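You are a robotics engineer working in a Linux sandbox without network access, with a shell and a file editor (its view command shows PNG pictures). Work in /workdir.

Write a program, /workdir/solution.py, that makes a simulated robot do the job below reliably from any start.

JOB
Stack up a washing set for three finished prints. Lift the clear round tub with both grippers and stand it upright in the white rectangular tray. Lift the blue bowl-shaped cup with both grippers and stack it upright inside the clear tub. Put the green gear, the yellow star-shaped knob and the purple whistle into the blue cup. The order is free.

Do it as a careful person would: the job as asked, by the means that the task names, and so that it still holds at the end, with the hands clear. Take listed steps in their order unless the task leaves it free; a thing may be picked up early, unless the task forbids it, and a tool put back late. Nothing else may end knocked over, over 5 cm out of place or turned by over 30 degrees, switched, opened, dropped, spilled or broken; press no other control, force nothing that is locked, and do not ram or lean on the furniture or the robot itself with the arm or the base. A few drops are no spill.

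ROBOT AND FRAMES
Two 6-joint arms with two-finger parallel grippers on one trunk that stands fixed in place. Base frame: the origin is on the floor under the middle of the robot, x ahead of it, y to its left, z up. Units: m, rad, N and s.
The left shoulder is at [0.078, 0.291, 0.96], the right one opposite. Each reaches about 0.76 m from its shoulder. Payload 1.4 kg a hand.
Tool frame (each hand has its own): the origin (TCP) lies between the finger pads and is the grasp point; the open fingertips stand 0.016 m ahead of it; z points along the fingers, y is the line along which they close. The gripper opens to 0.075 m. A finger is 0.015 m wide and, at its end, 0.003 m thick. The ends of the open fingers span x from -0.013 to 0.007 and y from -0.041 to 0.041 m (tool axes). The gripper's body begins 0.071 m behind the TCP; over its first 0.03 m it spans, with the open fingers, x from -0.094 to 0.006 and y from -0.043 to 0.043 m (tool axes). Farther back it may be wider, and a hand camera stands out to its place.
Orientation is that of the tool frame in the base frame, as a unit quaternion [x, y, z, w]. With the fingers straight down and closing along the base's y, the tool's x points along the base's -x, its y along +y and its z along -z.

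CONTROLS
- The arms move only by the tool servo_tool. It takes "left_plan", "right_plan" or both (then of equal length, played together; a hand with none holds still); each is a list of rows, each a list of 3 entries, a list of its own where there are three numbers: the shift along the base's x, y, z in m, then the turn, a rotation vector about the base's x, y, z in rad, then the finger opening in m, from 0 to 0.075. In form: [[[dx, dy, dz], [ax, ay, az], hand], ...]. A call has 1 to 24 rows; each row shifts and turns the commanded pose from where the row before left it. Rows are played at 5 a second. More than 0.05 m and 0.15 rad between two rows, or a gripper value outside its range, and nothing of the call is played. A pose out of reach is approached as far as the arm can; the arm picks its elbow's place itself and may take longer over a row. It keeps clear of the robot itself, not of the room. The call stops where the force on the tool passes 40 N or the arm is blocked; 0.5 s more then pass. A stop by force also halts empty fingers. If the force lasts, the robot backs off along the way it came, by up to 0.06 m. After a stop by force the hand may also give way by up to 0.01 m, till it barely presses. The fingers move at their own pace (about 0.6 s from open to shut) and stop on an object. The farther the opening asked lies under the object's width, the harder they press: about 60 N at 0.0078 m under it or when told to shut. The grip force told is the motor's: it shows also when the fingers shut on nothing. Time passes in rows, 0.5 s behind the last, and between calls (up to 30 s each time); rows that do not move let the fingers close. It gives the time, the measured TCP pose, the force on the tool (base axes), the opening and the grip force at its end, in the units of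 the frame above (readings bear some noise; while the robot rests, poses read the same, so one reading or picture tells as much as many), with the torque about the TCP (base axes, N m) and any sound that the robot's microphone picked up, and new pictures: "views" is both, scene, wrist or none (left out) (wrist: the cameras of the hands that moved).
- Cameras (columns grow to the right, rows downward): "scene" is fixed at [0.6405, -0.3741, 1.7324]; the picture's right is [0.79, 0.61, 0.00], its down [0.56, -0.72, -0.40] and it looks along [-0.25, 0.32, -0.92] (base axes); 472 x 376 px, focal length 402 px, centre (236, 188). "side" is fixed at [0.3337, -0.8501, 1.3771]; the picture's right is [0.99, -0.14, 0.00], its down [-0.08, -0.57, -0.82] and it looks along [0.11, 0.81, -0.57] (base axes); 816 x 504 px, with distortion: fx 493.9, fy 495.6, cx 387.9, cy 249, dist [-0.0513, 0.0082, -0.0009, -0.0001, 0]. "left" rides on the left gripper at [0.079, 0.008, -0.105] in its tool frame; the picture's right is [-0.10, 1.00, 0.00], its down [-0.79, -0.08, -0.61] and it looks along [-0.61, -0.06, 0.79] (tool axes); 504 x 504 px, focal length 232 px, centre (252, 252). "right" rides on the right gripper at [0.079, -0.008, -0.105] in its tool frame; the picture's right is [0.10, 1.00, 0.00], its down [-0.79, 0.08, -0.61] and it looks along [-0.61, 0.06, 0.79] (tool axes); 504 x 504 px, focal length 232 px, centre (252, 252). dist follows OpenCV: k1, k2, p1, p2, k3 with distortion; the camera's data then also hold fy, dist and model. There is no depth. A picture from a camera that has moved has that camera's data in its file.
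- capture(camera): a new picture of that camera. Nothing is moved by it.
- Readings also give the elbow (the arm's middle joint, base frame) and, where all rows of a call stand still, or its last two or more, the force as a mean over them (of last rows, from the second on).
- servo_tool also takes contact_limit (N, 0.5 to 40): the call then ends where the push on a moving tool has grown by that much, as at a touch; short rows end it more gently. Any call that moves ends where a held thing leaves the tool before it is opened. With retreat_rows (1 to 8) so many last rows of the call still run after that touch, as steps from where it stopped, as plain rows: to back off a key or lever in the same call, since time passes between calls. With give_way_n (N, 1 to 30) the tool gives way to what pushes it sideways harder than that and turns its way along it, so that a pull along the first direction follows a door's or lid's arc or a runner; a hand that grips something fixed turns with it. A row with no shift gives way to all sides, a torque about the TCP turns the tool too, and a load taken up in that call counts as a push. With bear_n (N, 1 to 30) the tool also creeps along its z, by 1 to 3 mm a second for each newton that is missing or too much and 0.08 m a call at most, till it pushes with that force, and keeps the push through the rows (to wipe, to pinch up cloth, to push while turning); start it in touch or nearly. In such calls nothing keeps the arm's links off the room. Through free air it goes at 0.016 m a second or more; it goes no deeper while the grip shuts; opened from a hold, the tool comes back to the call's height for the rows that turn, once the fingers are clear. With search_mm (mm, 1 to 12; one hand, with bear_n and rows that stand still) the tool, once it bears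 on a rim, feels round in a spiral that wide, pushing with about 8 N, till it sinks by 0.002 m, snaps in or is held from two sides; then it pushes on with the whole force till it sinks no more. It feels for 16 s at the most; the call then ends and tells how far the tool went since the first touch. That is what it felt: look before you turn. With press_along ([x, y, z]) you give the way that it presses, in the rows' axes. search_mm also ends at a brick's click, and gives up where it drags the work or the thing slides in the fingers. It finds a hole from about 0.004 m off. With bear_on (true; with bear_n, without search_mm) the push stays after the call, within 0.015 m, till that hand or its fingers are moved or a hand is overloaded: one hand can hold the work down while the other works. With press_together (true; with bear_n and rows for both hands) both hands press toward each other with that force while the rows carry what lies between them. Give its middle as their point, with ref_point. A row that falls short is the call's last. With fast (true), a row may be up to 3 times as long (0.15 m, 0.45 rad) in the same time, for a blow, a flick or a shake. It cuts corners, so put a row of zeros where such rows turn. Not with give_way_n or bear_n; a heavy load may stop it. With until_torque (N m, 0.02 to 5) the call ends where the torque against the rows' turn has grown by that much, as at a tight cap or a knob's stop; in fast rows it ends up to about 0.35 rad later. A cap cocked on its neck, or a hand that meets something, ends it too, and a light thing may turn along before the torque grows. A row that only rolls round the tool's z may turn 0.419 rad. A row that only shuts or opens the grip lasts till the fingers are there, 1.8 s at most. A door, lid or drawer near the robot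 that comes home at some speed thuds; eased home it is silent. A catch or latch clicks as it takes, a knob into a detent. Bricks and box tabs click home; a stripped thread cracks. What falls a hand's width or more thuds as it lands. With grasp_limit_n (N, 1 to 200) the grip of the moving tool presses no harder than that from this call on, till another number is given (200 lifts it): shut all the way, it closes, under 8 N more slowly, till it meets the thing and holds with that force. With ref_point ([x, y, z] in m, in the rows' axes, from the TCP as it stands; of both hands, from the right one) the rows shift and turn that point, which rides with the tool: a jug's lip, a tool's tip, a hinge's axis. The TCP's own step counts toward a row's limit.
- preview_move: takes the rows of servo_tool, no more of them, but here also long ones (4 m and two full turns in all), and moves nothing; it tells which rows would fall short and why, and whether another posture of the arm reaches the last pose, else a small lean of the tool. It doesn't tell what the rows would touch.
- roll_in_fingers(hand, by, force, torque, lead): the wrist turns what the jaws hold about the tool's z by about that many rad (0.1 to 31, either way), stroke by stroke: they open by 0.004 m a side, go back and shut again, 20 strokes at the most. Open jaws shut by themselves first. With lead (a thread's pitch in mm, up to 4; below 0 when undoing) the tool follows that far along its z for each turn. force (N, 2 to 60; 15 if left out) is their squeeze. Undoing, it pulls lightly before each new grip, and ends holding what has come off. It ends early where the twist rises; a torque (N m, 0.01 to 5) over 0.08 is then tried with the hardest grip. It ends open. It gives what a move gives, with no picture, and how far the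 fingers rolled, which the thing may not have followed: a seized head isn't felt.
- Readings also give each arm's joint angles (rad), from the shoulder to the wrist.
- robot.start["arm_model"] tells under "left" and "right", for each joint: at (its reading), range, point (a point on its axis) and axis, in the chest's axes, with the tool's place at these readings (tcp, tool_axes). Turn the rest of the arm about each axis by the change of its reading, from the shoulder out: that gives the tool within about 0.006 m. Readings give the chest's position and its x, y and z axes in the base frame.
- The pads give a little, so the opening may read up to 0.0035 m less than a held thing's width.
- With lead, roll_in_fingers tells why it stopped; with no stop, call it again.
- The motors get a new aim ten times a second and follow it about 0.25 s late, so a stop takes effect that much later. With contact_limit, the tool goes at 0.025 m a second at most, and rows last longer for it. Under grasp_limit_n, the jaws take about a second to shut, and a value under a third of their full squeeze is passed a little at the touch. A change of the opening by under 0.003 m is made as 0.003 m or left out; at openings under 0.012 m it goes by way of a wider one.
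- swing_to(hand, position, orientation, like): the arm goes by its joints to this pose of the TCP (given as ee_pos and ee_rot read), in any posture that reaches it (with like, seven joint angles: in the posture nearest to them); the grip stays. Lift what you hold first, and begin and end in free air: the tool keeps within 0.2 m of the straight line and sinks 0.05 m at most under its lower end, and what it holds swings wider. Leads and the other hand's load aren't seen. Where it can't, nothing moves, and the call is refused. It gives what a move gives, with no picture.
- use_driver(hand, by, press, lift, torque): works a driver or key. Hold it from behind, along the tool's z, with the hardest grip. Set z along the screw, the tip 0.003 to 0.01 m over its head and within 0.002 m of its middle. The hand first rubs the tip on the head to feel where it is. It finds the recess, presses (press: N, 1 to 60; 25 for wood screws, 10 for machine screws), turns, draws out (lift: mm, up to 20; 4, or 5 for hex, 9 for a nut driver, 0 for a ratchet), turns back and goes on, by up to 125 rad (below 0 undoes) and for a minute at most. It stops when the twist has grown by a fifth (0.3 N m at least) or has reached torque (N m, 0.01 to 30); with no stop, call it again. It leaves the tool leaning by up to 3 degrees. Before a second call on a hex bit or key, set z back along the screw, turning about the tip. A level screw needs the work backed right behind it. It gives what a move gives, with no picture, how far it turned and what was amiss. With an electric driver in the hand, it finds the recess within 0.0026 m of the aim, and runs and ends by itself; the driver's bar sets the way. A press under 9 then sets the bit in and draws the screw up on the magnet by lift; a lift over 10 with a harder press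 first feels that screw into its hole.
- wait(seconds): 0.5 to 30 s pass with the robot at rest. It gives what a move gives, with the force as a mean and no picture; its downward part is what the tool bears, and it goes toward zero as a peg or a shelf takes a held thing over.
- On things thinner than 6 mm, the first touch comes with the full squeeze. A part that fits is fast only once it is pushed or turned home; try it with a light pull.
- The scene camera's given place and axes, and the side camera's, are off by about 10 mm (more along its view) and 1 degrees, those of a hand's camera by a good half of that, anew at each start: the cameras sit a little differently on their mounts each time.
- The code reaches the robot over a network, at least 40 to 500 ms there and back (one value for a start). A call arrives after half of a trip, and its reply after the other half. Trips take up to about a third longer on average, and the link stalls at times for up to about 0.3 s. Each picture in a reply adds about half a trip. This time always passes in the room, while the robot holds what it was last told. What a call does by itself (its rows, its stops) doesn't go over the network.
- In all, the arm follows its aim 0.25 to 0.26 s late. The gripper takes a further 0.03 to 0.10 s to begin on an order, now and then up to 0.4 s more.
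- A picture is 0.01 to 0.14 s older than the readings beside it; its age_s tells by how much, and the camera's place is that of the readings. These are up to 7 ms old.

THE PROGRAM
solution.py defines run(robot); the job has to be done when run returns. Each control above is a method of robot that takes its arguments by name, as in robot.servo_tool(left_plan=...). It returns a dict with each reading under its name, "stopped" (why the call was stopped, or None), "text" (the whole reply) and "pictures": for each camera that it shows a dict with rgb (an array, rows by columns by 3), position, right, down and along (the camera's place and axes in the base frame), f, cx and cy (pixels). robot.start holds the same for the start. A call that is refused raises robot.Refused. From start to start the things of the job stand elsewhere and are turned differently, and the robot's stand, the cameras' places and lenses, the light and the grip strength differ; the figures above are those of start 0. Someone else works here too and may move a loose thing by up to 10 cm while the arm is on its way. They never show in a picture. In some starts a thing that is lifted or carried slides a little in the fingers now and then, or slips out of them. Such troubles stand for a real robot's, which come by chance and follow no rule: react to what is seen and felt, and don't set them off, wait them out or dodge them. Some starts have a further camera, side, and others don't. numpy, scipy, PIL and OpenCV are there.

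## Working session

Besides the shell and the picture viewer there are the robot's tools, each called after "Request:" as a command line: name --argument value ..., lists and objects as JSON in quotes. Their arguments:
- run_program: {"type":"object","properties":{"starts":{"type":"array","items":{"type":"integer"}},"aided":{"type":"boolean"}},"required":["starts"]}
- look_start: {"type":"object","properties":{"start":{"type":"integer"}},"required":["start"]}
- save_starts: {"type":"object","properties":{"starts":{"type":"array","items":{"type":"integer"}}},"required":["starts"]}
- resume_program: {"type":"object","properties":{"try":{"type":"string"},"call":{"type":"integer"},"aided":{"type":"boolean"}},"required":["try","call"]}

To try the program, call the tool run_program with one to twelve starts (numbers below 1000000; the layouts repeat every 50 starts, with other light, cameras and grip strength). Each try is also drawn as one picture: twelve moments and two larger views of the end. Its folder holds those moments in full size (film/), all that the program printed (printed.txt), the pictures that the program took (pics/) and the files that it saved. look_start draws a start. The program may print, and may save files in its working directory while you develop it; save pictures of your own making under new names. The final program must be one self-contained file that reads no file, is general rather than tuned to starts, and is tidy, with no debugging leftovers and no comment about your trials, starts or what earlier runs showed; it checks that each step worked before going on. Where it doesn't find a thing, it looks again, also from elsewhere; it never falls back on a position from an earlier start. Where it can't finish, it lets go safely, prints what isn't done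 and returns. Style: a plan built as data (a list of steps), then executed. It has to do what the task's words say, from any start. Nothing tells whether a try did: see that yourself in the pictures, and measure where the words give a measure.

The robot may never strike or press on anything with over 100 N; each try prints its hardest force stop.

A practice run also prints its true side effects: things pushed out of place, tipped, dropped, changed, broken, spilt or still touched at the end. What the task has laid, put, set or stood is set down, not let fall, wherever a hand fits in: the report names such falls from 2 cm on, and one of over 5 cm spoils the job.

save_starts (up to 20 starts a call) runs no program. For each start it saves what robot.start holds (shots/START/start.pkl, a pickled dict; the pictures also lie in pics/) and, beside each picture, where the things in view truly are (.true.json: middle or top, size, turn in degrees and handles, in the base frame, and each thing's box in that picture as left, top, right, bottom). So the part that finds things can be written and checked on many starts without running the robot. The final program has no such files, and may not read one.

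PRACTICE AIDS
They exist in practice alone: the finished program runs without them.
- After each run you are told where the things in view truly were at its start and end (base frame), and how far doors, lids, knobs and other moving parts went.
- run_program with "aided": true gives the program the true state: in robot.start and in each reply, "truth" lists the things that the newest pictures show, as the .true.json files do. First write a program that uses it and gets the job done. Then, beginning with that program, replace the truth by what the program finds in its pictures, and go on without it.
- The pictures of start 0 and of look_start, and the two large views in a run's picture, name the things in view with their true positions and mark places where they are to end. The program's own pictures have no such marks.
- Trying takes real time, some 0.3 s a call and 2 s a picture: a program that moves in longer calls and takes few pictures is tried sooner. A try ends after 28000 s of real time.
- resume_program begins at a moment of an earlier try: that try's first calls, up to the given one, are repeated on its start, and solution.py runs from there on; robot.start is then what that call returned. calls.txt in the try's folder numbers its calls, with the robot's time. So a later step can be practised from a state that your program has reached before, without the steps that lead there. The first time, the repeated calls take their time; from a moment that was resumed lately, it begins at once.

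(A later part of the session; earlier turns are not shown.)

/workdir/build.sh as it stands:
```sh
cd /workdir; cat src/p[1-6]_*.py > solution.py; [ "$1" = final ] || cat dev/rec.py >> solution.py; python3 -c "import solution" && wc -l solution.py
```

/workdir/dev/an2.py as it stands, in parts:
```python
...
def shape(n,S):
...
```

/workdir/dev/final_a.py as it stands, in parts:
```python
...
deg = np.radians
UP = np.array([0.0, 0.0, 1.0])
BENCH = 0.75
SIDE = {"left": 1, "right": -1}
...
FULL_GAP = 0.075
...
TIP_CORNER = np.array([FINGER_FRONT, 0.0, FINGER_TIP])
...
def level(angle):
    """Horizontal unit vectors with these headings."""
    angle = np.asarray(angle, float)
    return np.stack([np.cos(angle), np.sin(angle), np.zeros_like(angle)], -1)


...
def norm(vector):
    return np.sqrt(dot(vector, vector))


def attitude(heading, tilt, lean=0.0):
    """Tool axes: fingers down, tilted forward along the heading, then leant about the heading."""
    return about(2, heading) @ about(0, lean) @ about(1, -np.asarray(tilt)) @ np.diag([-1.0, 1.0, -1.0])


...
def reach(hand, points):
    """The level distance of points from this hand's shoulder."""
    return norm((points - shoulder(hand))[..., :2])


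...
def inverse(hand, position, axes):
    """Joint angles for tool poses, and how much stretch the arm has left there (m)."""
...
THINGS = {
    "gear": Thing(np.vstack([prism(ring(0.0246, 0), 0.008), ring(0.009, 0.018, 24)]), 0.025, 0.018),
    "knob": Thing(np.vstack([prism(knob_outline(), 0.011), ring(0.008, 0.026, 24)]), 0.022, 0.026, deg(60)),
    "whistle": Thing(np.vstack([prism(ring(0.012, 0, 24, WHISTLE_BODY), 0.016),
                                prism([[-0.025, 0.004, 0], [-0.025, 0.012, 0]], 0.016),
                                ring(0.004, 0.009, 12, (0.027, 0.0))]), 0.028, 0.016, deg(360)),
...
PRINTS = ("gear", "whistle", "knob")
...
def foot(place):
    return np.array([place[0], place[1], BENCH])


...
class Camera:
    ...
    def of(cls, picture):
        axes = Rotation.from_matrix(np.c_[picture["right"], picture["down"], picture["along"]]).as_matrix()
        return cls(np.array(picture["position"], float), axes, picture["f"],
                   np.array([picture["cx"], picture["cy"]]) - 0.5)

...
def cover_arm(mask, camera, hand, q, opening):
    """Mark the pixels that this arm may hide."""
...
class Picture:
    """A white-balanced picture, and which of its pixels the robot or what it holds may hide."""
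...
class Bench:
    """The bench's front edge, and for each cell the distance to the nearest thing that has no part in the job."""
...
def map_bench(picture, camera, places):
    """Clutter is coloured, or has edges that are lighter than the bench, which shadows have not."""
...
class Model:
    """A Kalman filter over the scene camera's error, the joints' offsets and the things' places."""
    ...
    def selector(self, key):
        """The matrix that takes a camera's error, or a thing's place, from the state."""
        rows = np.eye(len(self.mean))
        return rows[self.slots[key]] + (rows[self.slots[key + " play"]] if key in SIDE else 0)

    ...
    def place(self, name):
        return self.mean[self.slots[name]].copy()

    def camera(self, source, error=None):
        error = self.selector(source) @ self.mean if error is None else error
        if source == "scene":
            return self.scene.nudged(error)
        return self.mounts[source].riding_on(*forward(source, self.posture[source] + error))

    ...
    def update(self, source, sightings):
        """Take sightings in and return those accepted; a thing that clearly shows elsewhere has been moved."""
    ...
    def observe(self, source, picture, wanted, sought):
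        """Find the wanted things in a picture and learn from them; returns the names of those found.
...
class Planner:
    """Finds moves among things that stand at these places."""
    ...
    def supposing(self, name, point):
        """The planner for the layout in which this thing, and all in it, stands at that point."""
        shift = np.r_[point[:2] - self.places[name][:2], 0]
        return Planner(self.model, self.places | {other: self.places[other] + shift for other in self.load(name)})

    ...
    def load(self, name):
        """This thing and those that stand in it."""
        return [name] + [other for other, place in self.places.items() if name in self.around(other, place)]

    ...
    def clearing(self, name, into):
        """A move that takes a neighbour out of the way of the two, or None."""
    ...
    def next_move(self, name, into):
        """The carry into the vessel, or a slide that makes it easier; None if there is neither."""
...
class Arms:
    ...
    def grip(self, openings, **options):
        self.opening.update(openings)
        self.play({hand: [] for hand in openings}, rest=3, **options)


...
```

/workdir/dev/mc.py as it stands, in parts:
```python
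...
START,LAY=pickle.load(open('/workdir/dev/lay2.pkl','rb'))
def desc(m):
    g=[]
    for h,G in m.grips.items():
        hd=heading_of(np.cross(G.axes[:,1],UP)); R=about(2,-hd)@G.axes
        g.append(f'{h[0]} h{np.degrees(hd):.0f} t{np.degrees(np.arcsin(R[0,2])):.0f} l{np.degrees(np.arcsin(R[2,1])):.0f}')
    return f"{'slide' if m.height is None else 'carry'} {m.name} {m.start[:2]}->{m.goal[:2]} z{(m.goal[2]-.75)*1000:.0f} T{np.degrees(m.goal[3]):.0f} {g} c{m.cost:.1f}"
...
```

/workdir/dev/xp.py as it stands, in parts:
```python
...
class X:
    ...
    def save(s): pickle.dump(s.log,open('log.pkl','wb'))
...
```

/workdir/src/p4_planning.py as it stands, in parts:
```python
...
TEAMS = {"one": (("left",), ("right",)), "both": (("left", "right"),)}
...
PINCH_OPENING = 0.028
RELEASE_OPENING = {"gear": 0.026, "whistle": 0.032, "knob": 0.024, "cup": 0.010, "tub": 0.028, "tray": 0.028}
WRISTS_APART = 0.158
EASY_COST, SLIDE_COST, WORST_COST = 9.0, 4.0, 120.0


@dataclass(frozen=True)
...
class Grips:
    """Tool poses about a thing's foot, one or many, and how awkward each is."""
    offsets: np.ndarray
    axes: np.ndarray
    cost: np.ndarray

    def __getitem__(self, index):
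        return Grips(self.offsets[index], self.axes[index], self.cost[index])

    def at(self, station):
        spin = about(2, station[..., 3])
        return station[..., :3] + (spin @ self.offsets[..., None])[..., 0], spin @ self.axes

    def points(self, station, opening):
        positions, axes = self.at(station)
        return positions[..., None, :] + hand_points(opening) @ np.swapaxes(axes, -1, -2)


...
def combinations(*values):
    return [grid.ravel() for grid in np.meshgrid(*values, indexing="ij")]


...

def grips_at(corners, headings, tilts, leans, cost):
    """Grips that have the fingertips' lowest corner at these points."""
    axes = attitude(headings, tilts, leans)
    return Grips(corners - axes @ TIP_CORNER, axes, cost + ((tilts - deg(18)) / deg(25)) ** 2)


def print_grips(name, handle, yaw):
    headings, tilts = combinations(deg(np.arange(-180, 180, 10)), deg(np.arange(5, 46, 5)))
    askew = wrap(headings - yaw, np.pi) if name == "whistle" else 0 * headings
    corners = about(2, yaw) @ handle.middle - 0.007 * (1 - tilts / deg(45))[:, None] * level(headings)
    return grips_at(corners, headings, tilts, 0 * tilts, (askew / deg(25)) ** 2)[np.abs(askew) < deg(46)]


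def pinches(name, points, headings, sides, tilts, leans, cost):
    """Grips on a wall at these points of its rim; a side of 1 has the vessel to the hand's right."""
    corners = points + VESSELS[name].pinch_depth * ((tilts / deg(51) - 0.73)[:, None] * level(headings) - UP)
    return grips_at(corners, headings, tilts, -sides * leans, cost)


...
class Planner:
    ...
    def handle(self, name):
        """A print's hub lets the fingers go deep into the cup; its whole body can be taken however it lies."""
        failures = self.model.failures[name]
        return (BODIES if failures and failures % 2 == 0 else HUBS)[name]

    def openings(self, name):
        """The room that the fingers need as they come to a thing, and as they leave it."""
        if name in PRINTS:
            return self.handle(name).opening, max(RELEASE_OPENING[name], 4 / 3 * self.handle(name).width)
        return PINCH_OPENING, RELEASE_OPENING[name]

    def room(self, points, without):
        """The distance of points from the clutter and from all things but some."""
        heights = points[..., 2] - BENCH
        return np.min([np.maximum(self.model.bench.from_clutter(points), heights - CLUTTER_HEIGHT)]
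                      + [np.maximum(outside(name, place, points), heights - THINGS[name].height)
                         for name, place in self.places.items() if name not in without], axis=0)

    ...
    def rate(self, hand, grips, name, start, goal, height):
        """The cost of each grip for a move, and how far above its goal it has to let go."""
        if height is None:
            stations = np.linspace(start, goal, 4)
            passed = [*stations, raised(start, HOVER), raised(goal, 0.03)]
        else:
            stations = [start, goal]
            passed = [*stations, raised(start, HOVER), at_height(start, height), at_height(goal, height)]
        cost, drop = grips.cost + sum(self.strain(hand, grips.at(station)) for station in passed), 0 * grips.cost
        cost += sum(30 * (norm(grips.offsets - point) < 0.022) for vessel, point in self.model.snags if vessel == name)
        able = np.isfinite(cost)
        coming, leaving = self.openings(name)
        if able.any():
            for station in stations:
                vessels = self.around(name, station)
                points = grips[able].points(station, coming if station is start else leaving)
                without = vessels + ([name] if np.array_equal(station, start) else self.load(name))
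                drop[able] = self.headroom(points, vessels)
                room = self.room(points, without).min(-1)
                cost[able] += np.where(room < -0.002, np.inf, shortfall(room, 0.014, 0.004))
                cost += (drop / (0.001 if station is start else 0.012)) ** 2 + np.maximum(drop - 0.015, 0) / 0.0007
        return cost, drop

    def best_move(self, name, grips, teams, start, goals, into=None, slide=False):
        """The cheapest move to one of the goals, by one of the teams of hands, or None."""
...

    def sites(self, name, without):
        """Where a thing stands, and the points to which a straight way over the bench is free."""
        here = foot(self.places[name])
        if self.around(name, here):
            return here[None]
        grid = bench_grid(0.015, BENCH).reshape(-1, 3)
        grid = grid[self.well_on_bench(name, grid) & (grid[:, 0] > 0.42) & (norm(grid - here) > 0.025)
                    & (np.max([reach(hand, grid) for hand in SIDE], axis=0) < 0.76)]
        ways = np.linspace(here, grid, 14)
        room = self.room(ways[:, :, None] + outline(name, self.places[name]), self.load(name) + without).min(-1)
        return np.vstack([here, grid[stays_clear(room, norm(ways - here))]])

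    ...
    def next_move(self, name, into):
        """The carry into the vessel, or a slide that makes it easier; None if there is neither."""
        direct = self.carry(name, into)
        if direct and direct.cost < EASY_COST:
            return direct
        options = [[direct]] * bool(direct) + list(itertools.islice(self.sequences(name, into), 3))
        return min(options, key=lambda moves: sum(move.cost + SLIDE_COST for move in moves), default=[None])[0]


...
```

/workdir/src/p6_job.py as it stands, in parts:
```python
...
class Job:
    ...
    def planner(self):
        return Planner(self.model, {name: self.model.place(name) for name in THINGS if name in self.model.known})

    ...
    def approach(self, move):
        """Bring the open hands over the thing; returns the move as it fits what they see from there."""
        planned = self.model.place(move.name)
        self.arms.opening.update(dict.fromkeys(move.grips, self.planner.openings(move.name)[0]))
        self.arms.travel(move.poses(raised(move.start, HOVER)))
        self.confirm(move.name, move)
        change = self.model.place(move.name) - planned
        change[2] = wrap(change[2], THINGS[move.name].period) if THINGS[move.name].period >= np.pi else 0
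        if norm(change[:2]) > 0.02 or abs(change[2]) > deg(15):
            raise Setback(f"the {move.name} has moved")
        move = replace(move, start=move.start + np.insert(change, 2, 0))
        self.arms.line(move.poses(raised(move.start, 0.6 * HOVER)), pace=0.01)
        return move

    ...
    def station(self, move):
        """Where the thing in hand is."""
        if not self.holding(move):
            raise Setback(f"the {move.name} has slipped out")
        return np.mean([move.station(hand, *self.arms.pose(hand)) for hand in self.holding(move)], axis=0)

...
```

```bash
cd /workdir; export OMP_NUM_THREADS=1 OPENBLAS_NUM_THREADS=1; cat > dev/l38.py <<'E'
import sys,json,time
A=sys.argv; sys.argv=['x']; N=__name__; __name__='x'
exec(open('/workdir/dev/mc.py').read())
from PIL import Image
def layout(run,pic,truth):
    j=json.load(open(f'/workdir/runs/{run}/pics/{pic}.json')); rgb=np.array(Image.open(f'/workdir/runs/{run}/pics/{pic}.png').convert('RGB'))
    M=Model(START); M.scene=Camera.of(j); hid=np.zeros(rgb.shape[:2],np.uint8)
    for h,s in SIDE.items(): cover_arm(hid,M.camera('scene'),h,inverse(h,np.array([.25,.33*s,1.]),attitude(0.,0.))[0],.028)
    P=Picture(rgb,hid); f=M.observe('scene',P,set(THINGS),set(THINGS)); assert len(f)==6,f
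    H=np.vstack([M.selector(n)[:2] for n in truth]); z=np.concatenate(list(truth.values()))
    K=M.covariance@H.T@np.linalg.inv(H@M.covariance@H.T+.002**2*np.eye(len(z))); M.mean=M.mean+K@(z-H@M.mean)
    pl={n:M.place(n) for n in THINGS}; b=map_bench(P,M.camera('scene'),pl)
    return pl,b
pl,b=layout('024_start38','022_scene',dict(tub=(.658,-.062),cup=(.591,.158),gear=(.676,.068),knob=(.491,-.142),tray=(.577,-.305)))
def one(seed):
    rng=np.random.default_rng(seed); M=Model(START); M.mean=LAY[seed%20][2].copy(); M.bench=b
    sh=rng.normal(0,.003,2); P=Planner(M,{n:p+np.r_[sh+rng.normal(0,.001,2),0] for n,p in pl.items()}); out=[]; t=time.time()
    for k in range(6):
        mv=P.next_move('gear','cup')
        if mv is None: mv=P.clearing('gear','cup'); out.append('CLEAR')
        if mv is None: out.append('NONE'); break
        out.append(desc(mv)); P=P.supposing(mv.name,mv.goal)
        if mv.into: break
    return seed,round(time.time()-t),out
if N=='__main__':
    print(pl)
    from multiprocessing import Pool
    for r in Pool(2).imap(one,eval(A[1])): print(*r,flush=True)
E
timeout 560 python3 dev/l38.py "range(12)"
```

```text
{'gear': array([0.677, 0.068, 0.181]), 'knob': array([ 0.492, -0.142,  0.013]), 'whistle': array([0.477, 0.147, 4.324]), 'cup': array([ 0.592,  0.158, -0.276]), 'tub': array([ 0.657, -0.062,  0.006]), 'tray': array([ 0.577, -0.306,  2.799])}Traceback (most recent call last):
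  File "/workdir/dev/l38.py", line 28, in <module>
    for r in Pool(2).imap(one,eval(A[1])): print(*r,flush=True)
             ~~~~~~~~~~~~^^^^^^^^^^^^^^^^
    raise value
    put(task)
    ~~~^^^^^^
    self._send_bytes(_ForkingPickler.dumps(obj))
                     ~~~~~~~~~~~~~~~~~~~~~^^^^^
    cls(buf, protocol).dump(obj)
    ~~~~~~~~~~~~~~~~~~~~~~~^^^^^
_pickle.PicklingError: Can't pickle <function one at 0x7fd6ce185080>: import of module 'x' failed
```

```bash
cd /workdir; export OMP_NUM_THREADS=1 OPENBLAS_NUM_THREADS=1; sed -i 's/^from PIL import Image/__name__=N\nfrom PIL import Image/' dev/l38.py; timeout 560 python3 dev/l38.py "range(12)"
```

```text
{'gear': array([0.677, 0.068, 0.181]), 'knob': array([ 0.492, -0.142,  0.013]), 'whistle': array([0.477, 0.147, 4.324]), 'cup': array([ 0.592,  0.158, -0.276]), 'tub': array([ 0.657, -0.062,  0.006]), 'tray': array([ 0.577, -0.306,  2.799])}
0 2 ["carry gear [0.678 0.068]->[0.545 0.065] z0 T0 ['l h-10 t45 l0'] c10.6", "carry gear [0.545 0.065]->[0.591 0.157] z3 T0 ['l h-20 t25 l0'] c0.1"]
1 2 ["carry gear [0.678 0.069]->[0.545 0.065] z0 T0 ['l h-10 t45 l0'] c10.2", "carry gear [0.545 0.065]->[0.593 0.161] z3 T0 ['l h-10 t25 l0'] c0.1"]
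2 8 ["slide cup [0.592 0.156]->[0.59  0.185] z0 T0 ['l h-90 t20 l7'] c0.0", "carry gear [0.677 0.064]->[0.545 0.065] z0 T0 ['l h-20 t45 l0'] c7.0", "carry gear [0.545 0.065]->[0.59  0.185] z3 T0 ['l h-30 t25 l0'] c0.1"]
3 69 ['CLEAR', 'NONE']
4 2 ["carry gear [0.676 0.068]->[0.545 0.065] z0 T0 ['l h-10 t45 l0'] c8.7", "carry gear [0.545 0.065]->[0.588 0.158] z3 T0 ['l h-20 t25 l0'] c0.1"]
5 2 ["carry gear [0.674 0.064]->[0.545 0.065] z0 T0 ['l h-10 t45 l0'] c7.8", "carry gear [0.545 0.065]->[0.59  0.156] z3 T0 ['l h-20 t25 l0'] c0.1"]
6 2 ["carry gear [0.677 0.073]->[0.545 0.065] z0 T0 ['l h-10 t45 l0'] c7.3", "carry gear [0.545 0.065]->[0.595 0.164] z3 T0 ['l h-10 t25 l0'] c0.1"]
7 1 ["carry gear [0.676 0.068]->[0.545 0.065] z0 T0 ['l h-10 t45 l0'] c8.7", "carry gear [0.545 0.065]->[0.591 0.159] z3 T0 ['l h-10 t25 l0'] c0.1"]
8 2 ["carry gear [0.67  0.064]->[0.545 0.05 ] z0 T0 ['l h-10 t45 l0'] c4.7", "carry gear [0.545 0.05 ]->[0.587 0.156] z3 T0 ['l h-20 t25 l0'] c0.1"]
9 2 ["carry gear [0.672 0.069]->[0.545 0.065] z0 T0 ['l h-10 t45 l0'] c4.7", "carry gear [0.545 0.065]->[0.589 0.158] z3 T0 ['l h-20 t25 l0'] c0.1"]
10 1 ["carry gear [0.672 0.066]->[0.545 0.05 ] z0 T0 ['l h-10 t45 l0'] c5.7", "carry gear [0.545 0.05 ]->[0.589 0.156] z3 T0 ['l h-20 t25 l0'] c0.1"]
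11 1 ["carry gear [0.678 0.072]->[0.545 0.065] z0 T0 ['l h-10 t45 l0'] c8.9", "carry gear [0.545 0.065]->[0.592 0.161] z3 T0 ['l h-10 t25 l0'] c0.1"]
```

Request:
run_program --starts '[40,41,42,43,44,45,46,47,48,49]'

```text
start 40: the program ran to its end; ended at 597 s after 161 calls; force stops 0; side effects: none; picture: runs/025_start40/film.png
truly, at the start (base frame, m): wash tub middle [0.687, 0.05, 0.795], turned 0.0 degrees; done output tray top [0.667, -0.156, 0.753], turned -87.0 degrees; weighing cup middle [0.605, 0.334, 0.78], turned 44.0 degrees; wash tub top [0.687, 0.05, 0.752], turned 0.0 degrees; printed gear middle [0.714, 0.149, 0.759], turned -94.0 degrees; printed knob middle [0.444, 0.112, 0.763], turned -18.0 degrees; printed whistle middle [0.499, 0.244, 0.758], turned 14.0 degrees
truly, at the end (base frame, m): wash tub middle [0.66, -0.111, 0.799], turned -6.0 degrees; done output tray top [0.664, -0.146, 0.753], turned -85.0 degrees; weighing cup middle [0.664, -0.115, 0.788], turned 24.0 degrees; wash tub top [0.66, -0.111, 0.756], turned -6.0 degrees; printed gear middle [0.714, 0.149, 0.759], turned -94.0 degrees; printed knob middle [0.662, -0.117, 0.791], turned -41.0 degrees; printed whistle middle [0.66, -0.114, 0.77], turned -6.0 degrees
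truly, parts that move: hot air gun trigger slides from 0 (shut) to 6 (open) mm: -0 at the start, -0 to -0 on the way, -0 at the end; yellow housing pilot wall slides from 0 (shut) to 6 (open) mm: 0 at the start, 0 to 0 on the way, 0 at the end; teal housing pilot wall slides from 0 (shut) to 6 (open) mm: 0 at the start, 0 to 0 on the way, 0 at the end; insert press power switch turns from -7 (shut) to 7 (open) degrees: -7 at the start, -7 to -7 on the way, -7 at the end; filament dryer material dial turns from 0 (shut) to 120 (open) degrees: 0 at the start, 0 to 0 on the way, 0 at the end; red roller wheel crush rib slides from 0 (shut) to 6 (open) mm: 0 at the start, 0 to 0 on the way, 0 at the end; white roller wheel crush rib slides from 0 (shut) to 6 (open) mm: 0 at the start, 0 to 0 on the way, 0 at the end; nozzle cleaner power switch turns from -7 (shut) to 7 (open) degrees: -7 at the start, -7 to -7 on the way, -7 at the end
put the gear into the cup: no way within the arms' reach is free
put the gear into the cup: no way within the arms' reach is free
put the gear into the cup: no way within the arms' reach is free
put the gear into the cup: no way within the arms' reach is free
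put the gear into the cup: no way within the arms' reach is free
put the gear into the cup: no way within the arms' reach is free
put the gear into the cup: no way within the arms' reach is free
put the gear into the cup: no way within the arms' reach is free
put the gear into the cup: no way within the arms' reach is free
put the gear into the cup: no way within the arms' reach is free
Not done: put the gear into the cup

start 41: the program ran to its end; ended at 390 s after 177 calls; force stops 0; side effects: none; picture: runs/025_start41/film.png
truly, at the start (base frame, m): wash tub middle [0.576, -0.127, 0.795], turned 15.0 degrees; done output tray top [0.514, -0.383, 0.753], turned 91.0 degrees; weighing cup middle [0.65, 0.054, 0.78], turned -177.0 degrees; wash tub top [0.576, -0.127, 0.752], turned 15.0 degrees; printed gear middle [0.461, -0.007, 0.759], turned 115.0 degrees; printed knob middle [0.436, -0.114, 0.763], turned 168.0 degrees; printed whistle middle [0.457, 0.163, 0.758], turned -46.0 degrees; output tray middle [0.514, -0.383, 0.77], turned 91.0 degrees
truly, at the end (base frame, m): wash tub middle [0.515, -0.343, 0.799], turned 18.0 degrees; done output tray top [0.517, -0.376, 0.753], turned 91.0 degrees; weighing cup middle [0.523, -0.346, 0.788], turned -169.0 degrees; wash tub top [0.515, -0.343, 0.756], turned 18.0 degrees; printed gear middle [0.527, -0.35, 0.771], turned 126.0 degrees; printed knob middle [0.507, -0.35, 0.789], turned -175.0 degrees; printed whistle middle [0.53, -0.334, 0.779], turned -9.0 degrees; output tray middle [0.517, -0.376, 0.77], turned 91.0 degrees
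truly, parts that move: red roller wheel crush rib slides from 0 (shut) to 6 (open) mm: 0 at the start, 0 to 0 on the way, 0 at the end; white roller wheel crush rib slides from 0 (shut) to 6 (open) mm: 0 at the start, 0 to 0 on the way, 0 at the end; hot air gun trigger slides from 0 (shut) to 6 (open) mm: -0 at the start, -0 to -0 on the way, -0 at the end
The washing set is stacked.

start 42: the program ran to its end; ended at 293 s after 145 calls; force stops 0; side effects: none; picture: runs/025_start42/film.png
truly, at the start (base frame, m): wash tub middle [0.584, -0.01, 0.795], turned 119.0 degrees; done output tray top [0.487, -0.253, 0.753], turned -112.0 degrees; weighing cup middle [0.562, 0.331, 0.78], turned -87.0 degrees; wash tub top [0.584, -0.01, 0.752], turned 119.0 degrees; printed gear middle [0.493, 0.142, 0.759], turned -95.0 degrees; printed knob middle [0.435, 0.044, 0.763], turned 134.0 degrees; printed whistle middle [0.465, 0.238, 0.758], turned -158.0 degrees; output tray middle [0.487, -0.253, 0.77], turned -112.0 degrees
truly, at the end (base frame, m): wash tub middle [0.495, -0.223, 0.799], turned 123.0 degrees; done output tray top [0.487, -0.253, 0.753], turned -113.0 degrees; weighing cup middle [0.499, -0.226, 0.788], turned -67.0 degrees; wash tub top [0.495, -0.223, 0.756], turned 123.0 degrees; printed gear middle [0.5, -0.224, 0.771], turned -74.0 degrees; printed knob middle [0.5, -0.225, 0.809], turned 153.0 degrees; printed whistle middle [0.499, -0.223, 0.788], turned -141.0 degrees; output tray middle [0.487, -0.253, 0.77], turned -113.0 degrees
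truly, parts that move: hot air gun trigger slides from 0 (shut) to 6 (open) mm: -0 at the start, -0 to -0 on the way, -0 at the end; red roller wheel crush rib slides from 0 (shut) to 6 (open) mm: 0 at the start, 0 to 0 on the way, 0 at the end; white roller wheel crush rib slides from 0 (shut) to 6 (open) mm: 0 at the start, 0 to 0 on the way, 0 at the end; insert press power switch turns from -7 (shut) to 7 (open) degrees: -7 at the start, -7 to -7 on the way, -7 at the end; filament dryer material dial turns from 0 (shut) to 120 (open) degrees: 0 at the start, 0 to 0 on the way, 0 at the end
put the gear into the cup: the gear is not held
The washing set is stacked.

start 43: the program ran to its end; ended at 274 s after 130 calls; force stops 0; side effects: none; picture: runs/025_start43/film.png
truly, at the start (base frame, m): wash tub middle [0.576, 0.098, 0.795], turned 46.0 degrees; done output tray top [0.683, -0.134, 0.753], turned -34.0 degrees; weighing cup middle [0.446, 0.281, 0.78], turned -118.0 degrees; wash tub top [0.576, 0.098, 0.752], turned 46.0 degrees; printed gear middle [0.437, 0.11, 0.759], turned 164.0 degrees; printed knob middle [0.495, -0.01, 0.763], turned -45.0 degrees; printed whistle middle [0.322, 0.205, 0.758], turned -92.0 degrees; plastic scraper middle [0.422, 0.468, 0.758], turned 145.0 degrees; brass insert middle [0.532, 0.348, 0.753], turned 45.0 degrees; printed housing middle [0.552, 0.41, 0.762], turned -45.0 degrees; printed housing middle [0.612, 0.35, 0.762], turned -45.0 degrees; ball bearing middle [0.624, 0.232, 0.753], turned 45.0 degrees; filament dryer material dial middle [0.54, 0.564, 0.81], turned to 0.0 degrees (shut 0.0, open 120.0); red roller wheel crush rib middle [0.659, 0.288, 0.761], slid to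 0.0 (shut 0.0, open 0.006); roller wheel middle [0.659, 0.288, 0.757], turned 45.0 degrees; ball bearing middle [0.656, 0.194, 0.753], turned 45.0 degrees
truly, at the end (base frame, m): wash tub middle [0.653, -0.115, 0.799], turned 45.0 degrees; done output tray top [0.683, -0.134, 0.753], turned -34.0 degrees; weighing cup middle [0.656, -0.118, 0.788], turned -113.0 degrees; wash tub top [0.653, -0.115, 0.756], turned 45.0 degrees; printed gear middle [0.655, -0.117, 0.771], turned 169.0 degrees; printed knob middle [0.655, -0.116, 0.809], turned -42.0 degrees; printed whistle middle [0.655, -0.115, 0.788], turned -87.0 degrees; plastic scraper middle [0.422, 0.468, 0.758], turned 145.0 degrees; brass insert middle [0.532, 0.348, 0.753], turned 45.0 degrees; printed housing middle [0.552, 0.41, 0.762], turned -45.0 degrees; filament dryer material dial middle [0.54, 0.564, 0.81], turned to 0.0 degrees (shut 0.0, open 120.0); printed housing middle [0.612, 0.35, 0.762], turned -45.0 degrees; filament dryer stop button middle [0.446, 0.667, 0.808], slid to -0.0 (shut 0.0, open 0.003); ball bearing middle [0.624, 0.232, 0.753], turned 45.0 degrees
truly, parts that move: filament dryer material dial turns from 0 (shut) to 120 (open) degrees: 0 at the start, 0 to 0 on the way, 0 at the end; red roller wheel crush rib slides from 0 (shut) to 6 (open) mm: 0 at the start, 0 to 0 on the way, 0 at the end; insert press handle slides from 0 (shut) to 32 (open) mm: -0 at the start, -0 to -0 on the way, -0 at the end; filament dryer stop button slides from 0 (shut) to 3 (open) mm: -0 at the start, -0 to -0 on the way, -0 at the end; white roller wheel crush rib slides from 0 (shut) to 6 (open) mm: 0 at the start, 0 to 0 on the way, 0 at the end; yellow housing pilot wall slides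 from 0 (shut) to 6 (open) mm: 0 at the start, 0 to 0 on the way, 0 at the end; filament dryer start button slides from 0 (shut) to 3 (open) mm: -0 at the start, -0 to -0 on the way, -0 at the end; insert press power switch turns from -7 (shut) to 7 (open) degrees: -7 at the start, -7 to -7 on the way, -7 at the end
The washing set is stacked.

start 44: the program ran to its end; ended at 266 s after 137 calls; force stops 0; side effects: none; picture: runs/025_start44/film.png
truly, at the start (base frame, m): wash tub middle [0.586, -0.042, 0.795], turned -8.0 degrees; done output tray top [0.489, -0.276, 0.753], turned -106.0 degrees; weighing cup middle [0.619, 0.147, 0.78], turned 57.0 degrees; wash tub top [0.586, -0.042, 0.752], turned -8.0 degrees; printed gear middle [0.469, 0.066, 0.759], turned 116.0 degrees; printed knob middle [0.461, -0.042, 0.763], turned 119.0 degrees; printed whistle middle [0.451, 0.248, 0.758], turned -4.0 degrees; output tray middle [0.489, -0.276, 0.77], turned -106.0 degrees
truly, at the end (base frame, m): wash tub middle [0.495, -0.242, 0.799], turned -4.0 degrees; done output tray top [0.489, -0.276, 0.753], turned -106.0 degrees; weighing cup middle [0.503, -0.242, 0.788], turned 63.0 degrees; wash tub top [0.495, -0.242, 0.756], turned -4.0 degrees; printed gear middle [0.505, -0.242, 0.771], turned 120.0 degrees; printed knob middle [0.505, -0.245, 0.809], turned 119.0 degrees; printed whistle middle [0.506, -0.246, 0.788], turned 4.0 degrees; output tray middle [0.489, -0.276, 0.77], turned -106.0 degrees
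truly, parts that move: red roller wheel crush rib slides from 0 (shut) to 6 (open) mm: 0 at the start, 0 to 0 on the way, 0 at the end; white roller wheel crush rib slides from 0 (shut) to 6 (open) mm: 0 at the start, 0 to 0 on the way, 0 at the end; insert press power switch turns from -7 (shut) to 7 (open) degrees: -7 at the start, -7 to -7 on the way, -7 at the end; filament dryer material dial turns from 0 (shut) to 120 (open) degrees: 0 at the start, 0 to 0 on the way, 0 at the end
The washing set is stacked.

start 45: the program ran to its end; ended at 371 s after 165 calls; force stops 0; side effects: none; picture: runs/025_start45/film.png
truly, at the start (base frame, m): wash tub middle [0.582, -0.013, 0.795], turned 4.0 degrees; done output tray top [0.51, -0.313, 0.753], turned -50.0 degrees; weighing cup middle [0.617, 0.233, 0.78], turned -48.0 degrees; wash tub top [0.582, -0.013, 0.752], turned 4.0 degrees; printed gear middle [0.435, 0.085, 0.759], turned -30.0 degrees; printed knob middle [0.561, -0.119, 0.763], turned 100.0 degrees; printed whistle middle [0.53, 0.098, 0.758], turned -60.0 degrees; output tray middle [0.51, -0.313, 0.77], turned -50.0 degrees
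truly, at the end (base frame, m): wash tub middle [0.483, -0.288, 0.799], turned 7.0 degrees; done output tray top [0.51, -0.313, 0.753], turned -50.0 degrees; weighing cup middle [0.486, -0.282, 0.788], turned -37.0 degrees; wash tub top [0.483, -0.288, 0.756], turned 7.0 degrees; printed gear middle [0.489, -0.282, 0.771], turned -17.0 degrees; printed knob middle [0.486, -0.285, 0.809], turned 117.0 degrees; printed whistle middle [0.484, -0.286, 0.788], turned -16.0 degrees; output tray middle [0.51, -0.313, 0.77], turned -50.0 degrees
truly, parts that move: red roller wheel crush rib slides from 0 (shut) to 6 (open) mm: 0 at the start, 0 to 0 on the way, 0 at the end; white roller wheel crush rib slides from 0 (shut) to 6 (open) mm: 0 at the start, 0 to 0 on the way, 0 at the end; filament dryer material dial turns from 0 (shut) to 120 (open) degrees: 0 at the start, 0 to 0 on the way, 0 at the end; insert press power switch turns from -7 (shut) to 7 (open) degrees: -7 at the start, -7 to -7 on the way, -7 at the end; teal housing pilot wall slides from 0 (shut) to 6 (open) mm: 0 at the start, 0 to 0 on the way, 0 at the end
The washing set is stacked.

start 46: the program ran to its end; ended at 354 s after 149 calls; force stops 0; side effects: none; picture: runs/025_start46/film.png
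truly, at the start (base frame, m): wash tub middle [0.605, 0.108, 0.795], turned -9.0 degrees; done output tray top [0.508, -0.305, 0.753], turned -174.0 degrees; weighing cup middle [0.534, 0.244, 0.78], turned 168.0 degrees; wash tub top [0.605, 0.108, 0.752], turned -9.0 degrees; printed gear middle [0.446, 0.047, 0.759], turned 153.0 degrees; printed knob middle [0.426, -0.09, 0.763], turned 105.0 degrees; printed whistle middle [0.447, 0.137, 0.758], turned 172.0 degrees; output tray middle [0.508, -0.305, 0.77], turned -174.0 degrees
truly, at the end (base frame, m): wash tub middle [0.464, -0.31, 0.799], turned -18.0 degrees; done output tray top [0.508, -0.305, 0.753], turned -174.0 degrees; weighing cup middle [0.472, -0.313, 0.788], turned -174.0 degrees; wash tub top [0.464, -0.31, 0.756], turned -18.0 degrees; printed gear middle [0.474, -0.316, 0.771], turned 169.0 degrees; printed knob middle [0.469, -0.314, 0.809], turned 117.0 degrees; printed whistle middle [0.472, -0.311, 0.788], turned -165.0 degrees; output tray middle [0.508, -0.305, 0.77], turned -174.0 degrees
truly, parts that move: hot air gun trigger slides from 0 (shut) to 6 (open) mm: -0 at the start, -0 to -0 on the way, -0 at the end; red roller wheel crush rib slides from 0 (shut) to 6 (open) mm: 0 at the start, 0 to 0 on the way, 0 at the end; white roller wheel crush rib slides from 0 (shut) to 6 (open) mm: 0 at the start, 0 to 0 on the way, 0 at the end; insert press power switch turns from -7 (shut) to 7 (open) degrees: -7 at the start, -7 to -7 on the way, -7 at the end; yellow housing pilot wall slides from 0 (shut) to 6 (open) mm: 0 at the start, 0 to 0 on the way, 0 at the end
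put the gear into the cup: the gear is not held
The washing set is stacked.

start 47: the program ran to its end; ended at 389 s after 182 calls; force stops 0; side effects: none; picture: runs/025_start47/film.png
truly, at the start (base frame, m): wash tub middle [0.598, -0.125, 0.795], turned 93.0 degrees; done output tray top [0.589, -0.426, 0.753], turned 89.0 degrees; weighing cup middle [0.67, 0.105, 0.78], turned -97.0 degrees; wash tub top [0.598, -0.125, 0.752], turned 93.0 degrees; printed gear middle [0.466, -0.042, 0.759], turned -54.0 degrees; printed knob middle [0.453, -0.179, 0.763], turned 114.0 degrees; printed whistle middle [0.545, -0.002, 0.758], turned -18.0 degrees
truly, at the end (base frame, m): wash tub middle [0.589, -0.398, 0.799], turned 95.0 degrees; done output tray top [0.588, -0.426, 0.753], turned 88.0 degrees; weighing cup middle [0.589, -0.394, 0.788], turned -75.0 degrees; wash tub top [0.589, -0.398, 0.756], turned 95.0 degrees; printed gear middle [0.594, -0.397, 0.771], turned -38.0 degrees; printed knob middle [0.591, -0.395, 0.809], turned 129.0 degrees; printed whistle middle [0.595, -0.397, 0.788], turned 7.0 degrees; output tray middle [0.588, -0.426, 0.77], turned 88.0 degrees
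truly, parts that move: yellow housing pilot wall slides from 0 (shut) to 6 (open) mm: 0 at the start, 0 to 0 on the way, 0 at the end; red roller wheel crush rib slides from 0 (shut) to 6 (open) mm: 0 at the start, 0 to 0 on the way, 0 at the end; white roller wheel crush rib slides from 0 (shut) to 6 (open) mm: 0 at the start, 0 to 0 on the way, 0 at the end; teal housing pilot wall slides from 0 (shut) to 6 (open) mm: 0 at the start, 0 to 0 on the way, 0 at the end; hot air gun trigger slides from 0 (shut) to 6 (open) mm: -0 at the start, -0 to -0 on the way, -0 at the end
put the gear into the cup: the gear is not held
The washing set is stacked.

start 48: the program ran to its end; ended at 275 s after 136 calls; force stops 0; side effects: none; picture: runs/025_start48/film.png
truly, at the start (base frame, m): wash tub middle [0.576, 0.002, 0.795], turned 161.0 degrees; done output tray top [0.57, -0.234, 0.753], turned -84.0 degrees; weighing cup middle [0.617, 0.21, 0.78], turned -166.0 degrees; wash tub top [0.576, 0.002, 0.752], turned 161.0 degrees; printed gear middle [0.447, 0.064, 0.759], turned -8.0 degrees; printed knob middle [0.429, -0.033, 0.763], turned -65.0 degrees; printed whistle middle [0.49, 0.333, 0.758], turned -155.0 degrees; output tray middle [0.57, -0.234, 0.77], turned -84.0 degrees
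truly, at the end (base frame, m): wash tub middle [0.562, -0.199, 0.799], turned 154.0 degrees; done output tray top [0.57, -0.234, 0.753], turned -85.0 degrees; weighing cup middle [0.572, -0.204, 0.788], turned -146.0 degrees; wash tub top [0.562, -0.199, 0.756], turned 154.0 degrees; printed gear middle [0.575, -0.203, 0.771], turned 13.0 degrees; printed knob middle [0.575, -0.204, 0.809], turned -47.0 degrees; printed whistle middle [0.576, -0.199, 0.788], turned -125.0 degrees; output tray middle [0.57, -0.234, 0.77], turned -85.0 degrees
truly, parts that move: hot air gun trigger slides from 0 (shut) to 6 (open) mm: -0 at the start, -0 to -0 on the way, -0 at the end; red roller wheel crush rib slides from 0 (shut) to 6 (open) mm: 0 at the start, 0 to 0 on the way, 0 at the end; white roller wheel crush rib slides from 0 (shut) to 6 (open) mm: 0 at the start, 0 to 0 on the way, 0 at the end; insert press power switch turns from -7 (shut) to 7 (open) degrees: -7 at the start, -7 to -7 on the way, -7 at the end
The washing set is stacked.

start 49: the program ran to its end; ended at 283 s after 133 calls; force stops 0; side effects: none; picture: runs/025_start49/film.png
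truly, at the start (base frame, m): wash tub middle [0.595, -0.073, 0.795], turned -3.0 degrees; done output tray top [0.523, -0.283, 0.753], turned 22.0 degrees; weighing cup middle [0.624, 0.192, 0.78], turned 66.0 degrees; wash tub top [0.595, -0.073, 0.752], turned -3.0 degrees; printed gear middle [0.447, 0.058, 0.759], turned -54.0 degrees; printed knob middle [0.48, -0.031, 0.763], turned 180.0 degrees; printed whistle middle [0.496, 0.19, 0.758], turned 35.0 degrees; output tray middle [0.523, -0.283, 0.77], turned 22.0 degrees
truly, at the end (base frame, m): wash tub middle [0.485, -0.297, 0.799], turned -11.0 degrees; done output tray top [0.523, -0.283, 0.753], turned 22.0 degrees; weighing cup middle [0.492, -0.295, 0.788], turned 80.0 degrees; wash tub top [0.485, -0.297, 0.756], turned -11.0 degrees; printed gear middle [0.489, -0.292, 0.771], turned -42.0 degrees; printed knob middle [0.484, -0.309, 0.789], turned -163.0 degrees; printed whistle middle [0.492, -0.282, 0.778], turned 18.0 degrees; output tray middle [0.523, -0.283, 0.77], turned 22.0 degrees
truly, parts that move: hot air gun trigger slides from 0 (shut) to 6 (open) mm: -0 at the start, -0 to -0 on the way, -0 at the end; red roller wheel crush rib slides from 0 (shut) to 6 (open) mm: 0 at the start, 0 to 0 on the way, 0 at the end; white roller wheel crush rib slides from 0 (shut) to 6 (open) mm: 0 at the start, 0 to 0 on the way, 0 at the end; insert press power switch turns from -7 (shut) to 7 (open) degrees: -7 at the start, -7 to -7 on the way, -7 at the end; yellow housing pilot wall slides from 0 (shut) to 6 (open) mm: 0 at the start, 0 to 0 on the way, 0 at the end
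The washing set is stacked.
```

```bash
cd /workdir; python3 - <<'E'
import glob,numpy as np,cv2
from PIL import Image, ImageDraw
W=Image.new('RGB',(4*354,2*282))
for c,s in enumerate((40,42,46,47)):
    fs=sorted(glob.glob(f'runs/025_start{s}/pics/*scene.png'))
    for r,f in enumerate((fs[2],fs[-1] if s==40 else fs[3])):
        im=Image.open(f).convert('RGB').resize((354,282),Image.LANCZOS); ImageDraw.Draw(im).text((4,4),f'{s} {f[-13:]}',fill='yellow'); W.paste(im,(354*c,282*r))
    print(s,fs[2][-13:]); print(' '.join(l.split()[0]+l.split()[-1][:3]+':'+l.split()[1] for l in open(f'runs/025_start{s}/calls.txt').readlines()[16:34]))
W.save('v/setbacks_025.png')
E
```

```text
40 022_scene.png
17ser:31.7 18cap:31.9 19cap:62.0 20cap:92.1 21cap:122.2 22cap:152.3 23cap:182.4 24cap:212.5 25cap:242.6 26cap:272.7 27cap:302.8 28cap:332.9 29ser:336.9 30ser:338.2 31cap:338.3 32ser:340.1 33ser:341.7 34ser:343.9
42 022_scene.png
17ser:32.8 18cap:33.0 19ser:37.3 20ser:38.7 21cap:38.9 22ser:40.7 23ser:42.4 24ser:45.4 25ser:46.9 26ser:48.7 27ser:50.6 28ser:54.0 29cap:54.2 30ser:58.4 31ser:59.8 32cap:60.0 33ser:61.9 34ser:63.5
46 023_scene.png
17ser:38.5 18cap:39.0 19ser:44.6 20ser:46.3 21cap:46.8 22ser:49.1 23ser:51.0 24ser:54.3 25ser:56.2 26ser:58.3 27ser:60.5 28ser:65.0 29cap:65.4 30ser:71.1 31ser:72.9 32cap:73.4 33ser:75.8 34ser:77.7
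47 022_scene.png
17ser:33.1 18cap:33.3 19ser:39.9 20ser:41.0 21cap:41.2 22ser:42.9 23ser:44.8 24ser:47.7 25ser:50.6 26ser:52.0 27ser:53.9 28ser:55.4 29ser:59.2 30cap:59.4 31ser:64.8 32ser:66.2 33cap:66.4 34ser:68.1
```

View /workdir/v/setbacks_025.png

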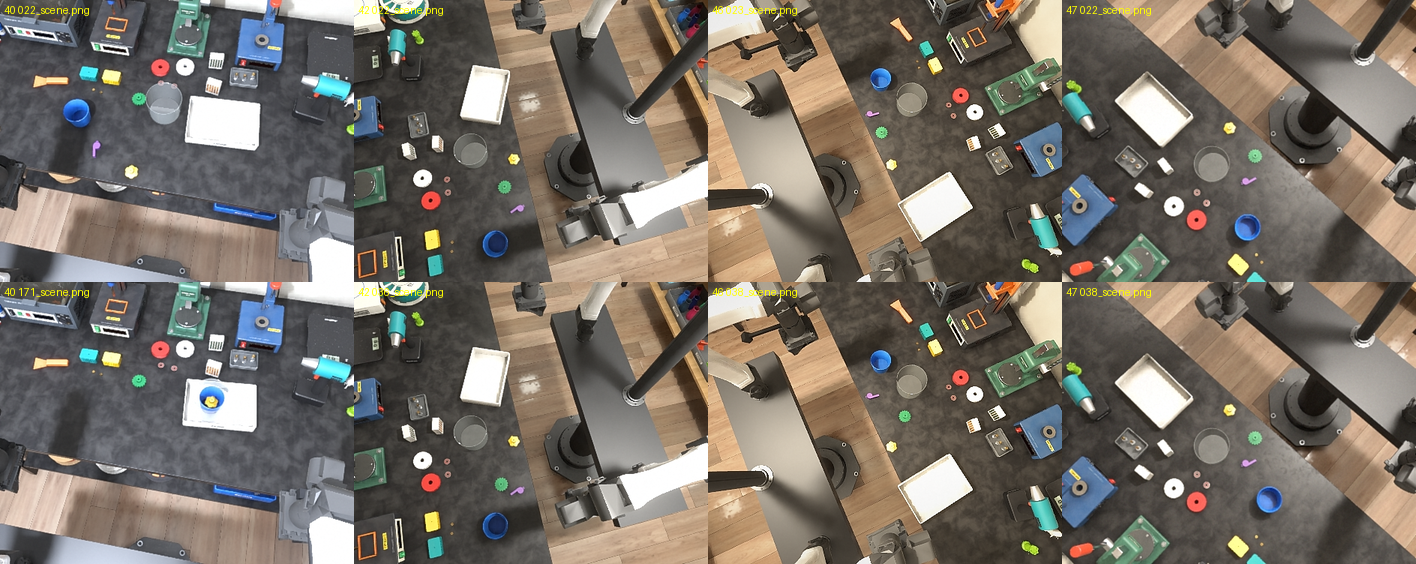

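```bash
cd /workdir; cp -r src dev/src_final_a; python3 - <<'E'
p='src/p4_planning.py'; s=open(p).read()
def sub(a,b):
    global s
    assert s.count(a)==1,(s.count(a),a); s=s.replace(a,b)
sub('''WRISTS_APART = 0.158
''','''WRISTS_APART = 0.158
PRINT_TILT = deg(45)  # with more, the hand's camera would meet the bench
FAR_OUT = 0.6
''')
sub('''    cost: np.ndarray

    def __getitem__(self, index):
        return Grips(self.offsets[index], self.axes[index], self.cost[index])
''','''    cost: np.ndarray
    openings: tuple  # the room that the fingers need as they come to the thing, and as they leave it

    def __getitem__(self, index):
        return Grips(self.offsets[index], self.axes[index], self.cost[index], self.openings)
''')
sub('''def grips_at(corners, headings, tilts, leans, cost):''','''def grips_at(corners, headings, tilts, leans, cost, openings):''')
sub('''cost + ((tilts - deg(18)) / deg(25)) ** 2)''','''cost + ((tilts - deg(18)) / deg(25)) ** 2, openings)''')
sub('''deg(np.arange(-180, 180, 10)), deg(np.arange(5, 46, 5)))''','''deg(np.arange(-180, 180, 10)), np.linspace(deg(5), PRINT_TILT, 9))''')
sub('''(1 - tilts / deg(45))[:, None] * level(headings)
    return grips_at(corners, headings, tilts, 0 * tilts, (askew / deg(25)) ** 2)[np.abs(askew) < deg(46)]
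''','''(1 - tilts / PRINT_TILT)[:, None] * level(headings)
    openings = handle.opening, max(RELEASE_OPENING[name], 4 / 3 * handle.width)
    return grips_at(corners, headings, tilts, 0 * tilts, (askew / deg(25)) ** 2, openings)[np.abs(askew) < deg(46)]


def far_grips():
    """Grips on any print's whole body, ever farther short of its middle."""
    headings, tilts, shorts = combinations(deg(np.arange(-90, 91, 5)), [PRINT_TILT], np.linspace(0, 0.02, 6))
    return grips_at(0.003 * UP - shorts[:, None] * level(headings), headings, tilts, 0 * tilts, (shorts / 0.004) ** 2,
                    (FULL_GAP, FULL_GAP))
''')
sub('''    return grips_at(corners, headings, tilts, -sides * leans, cost)''','''    return grips_at(corners, headings, tilts, -sides * leans, cost, (PINCH_OPENING, RELEASE_OPENING[name]))''')
sub('''    def openings(self, name):
        """The room that the fingers need as they come to a thing, and as they leave it."""
        if name in PRINTS:
            return self.handle(name).opening, max(RELEASE_OPENING[name], 4 / 3 * self.handle(name).width)
        return PINCH_OPENING, RELEASE_OPENING[name]

''','')
sub('''coming, leaving = self.openings(name)''','''coming, leaving = grips.openings''')
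sub('''    def sites(self, name, without):''','''    def fetch(self, name):
        """A short drag that brings a print nearer from far out, or None."""
        place, sites = self.places[name], self.sites(name, [])
        distances = np.min([reach(hand, sites) for hand in SIDE], axis=0)
        if name not in PRINTS or distances[0] < FAR_OUT:
            return None
        sites = sorted(sites[distances < distances[0] - 0.04], key=lambda site: norm(site - foot(place)))
        return self.best_move(name, dict.fromkeys(SIDE, far_grips()), TEAMS["one"], self.station(name, place),
                              [self.station(name, site) for site in sites[:12]], slide=True)

    def sites(self, name, without):''')
sub('''        """The carry into the vessel, or a slide that makes it easier; None if there is neither."""''','''        """The carry into the vessel, or a move that makes it easier; None if there is neither."""''')
sub('''        return min(options, key=lambda moves: sum(move.cost + SLIDE_COST for move in moves), default=[None])[0]
''','''        if not options:
            return self.fetch(name)
        return min(options, key=lambda moves: sum(move.cost + SLIDE_COST for move in moves))[0]
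''')
open(p,'w').write(s)
p='src/p6_job.py'; s=open(p).read()
sub('''self.arms.opening.update(dict.fromkeys(move.grips, self.planner.openings(move.name)[0]))''','''self.arms.opening.update({hand: grip.openings[0] for hand, grip in move.grips.items()})''')
open(p,'w').write(s)
E
grep -n "openings(" src/*.py; sh build.sh
cat > dev/far.py <<'E'
import sys,json,time
A=sys.argv; N=__name__
exec(open('/workdir/dev/l38.py').read().split("pl,b=layout")[0].replace("N=__name__","N=N").replace("A=sys.argv;",""))
L40=layout('025_start40','022_scene',dict(tub=(.687,.05),cup=(.605,.334),gear=(.714,.149),knob=(.444,.112),tray=(.667,-.156)))
def one(seed):
    rng=np.random.default_rng(seed); M=Model(START); M.mean=LAY[seed%20][2].copy(); name='gear'
    if seed<100:
        pl,M.bench=L40; sh=rng.normal(0,.004,2); P=Planner(M,{n:p+np.r_[sh+rng.normal(0,.001,2),0] for n,p in pl.items()})
    else:
        pl,b,_=LAY[seed%20]; M.bench=Bench(*b); P=Planner(M,dict(pl)); name=PRINTS[seed%3]
        for n in PRINTS[:seed%3]: del P.places[n]
        for _ in range(5000):
            p=np.r_[rng.uniform(.6,.76),rng.uniform(-.25,.35),BENCH]; r=min(reach(h,p) for h in SIDE)
            if .64<r<.682 and P.room(p[None],[name])[0]>.05: break
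        else: return seed,'nofit'
        P=P.supposing(name,p)
    out=[f'{name} r{min(reach(h,foot(P.places[name])) for h in SIDE):.3f}']; t=time.time()
    for k in range(7):
        mv=P.next_move(name,'cup')
        if mv is None: mv=P.clearing(name,'cup'); out.append('CLEAR')
        if mv is None: out.append('NONE'); break
        g=list(mv.grips.values())[0]
        out.append(f"{'slide' if mv.height is None else 'carry'} {mv.name} c{mv.cost:.0f}"+(f' short{1e3*norm((g.offsets+g.axes@TIP_CORNER)[:2]):.0f}' if mv.height is None and mv.name in PRINTS else '')); P=P.supposing(mv.name,mv.goal)
        if mv.into: break
    return seed,round(time.time()-t),'; '.join(out)
if N=='__main__':
    from multiprocessing import Pool
    for r in Pool(2).imap(one,eval(A[1])): print(*r,flush=True)
E
export OMP_NUM_THREADS=1 OPENBLAS_NUM_THREADS=1; timeout 560 python3 dev/far.py "list(range(8))+list(range(100,130))"
```

```text
1710 solution.pyTraceback (most recent call last):
  File "/workdir/dev/far.py", line 3, in <module>
    exec(open('/workdir/dev/l38.py').read().split("pl,b=layout")[0].replace("N=__name__","N=N").replace("A=sys.argv;",""))
    ~~~~^^^^^^^^^^^^^^^^^^^^^^^^^^^^^^^^^^^^^^^^^^^^^^^^^^^^^^^^^^^^^^^^^^^^^^^^^^^^^^^^^^^^^^^^^^^^^^^^^^^^^^^^^^^^^^^^^^
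  File "<string>", line 2
    sys.argv=['x']; N=N; __name__='x'
IndentationError: unexpected indent
```

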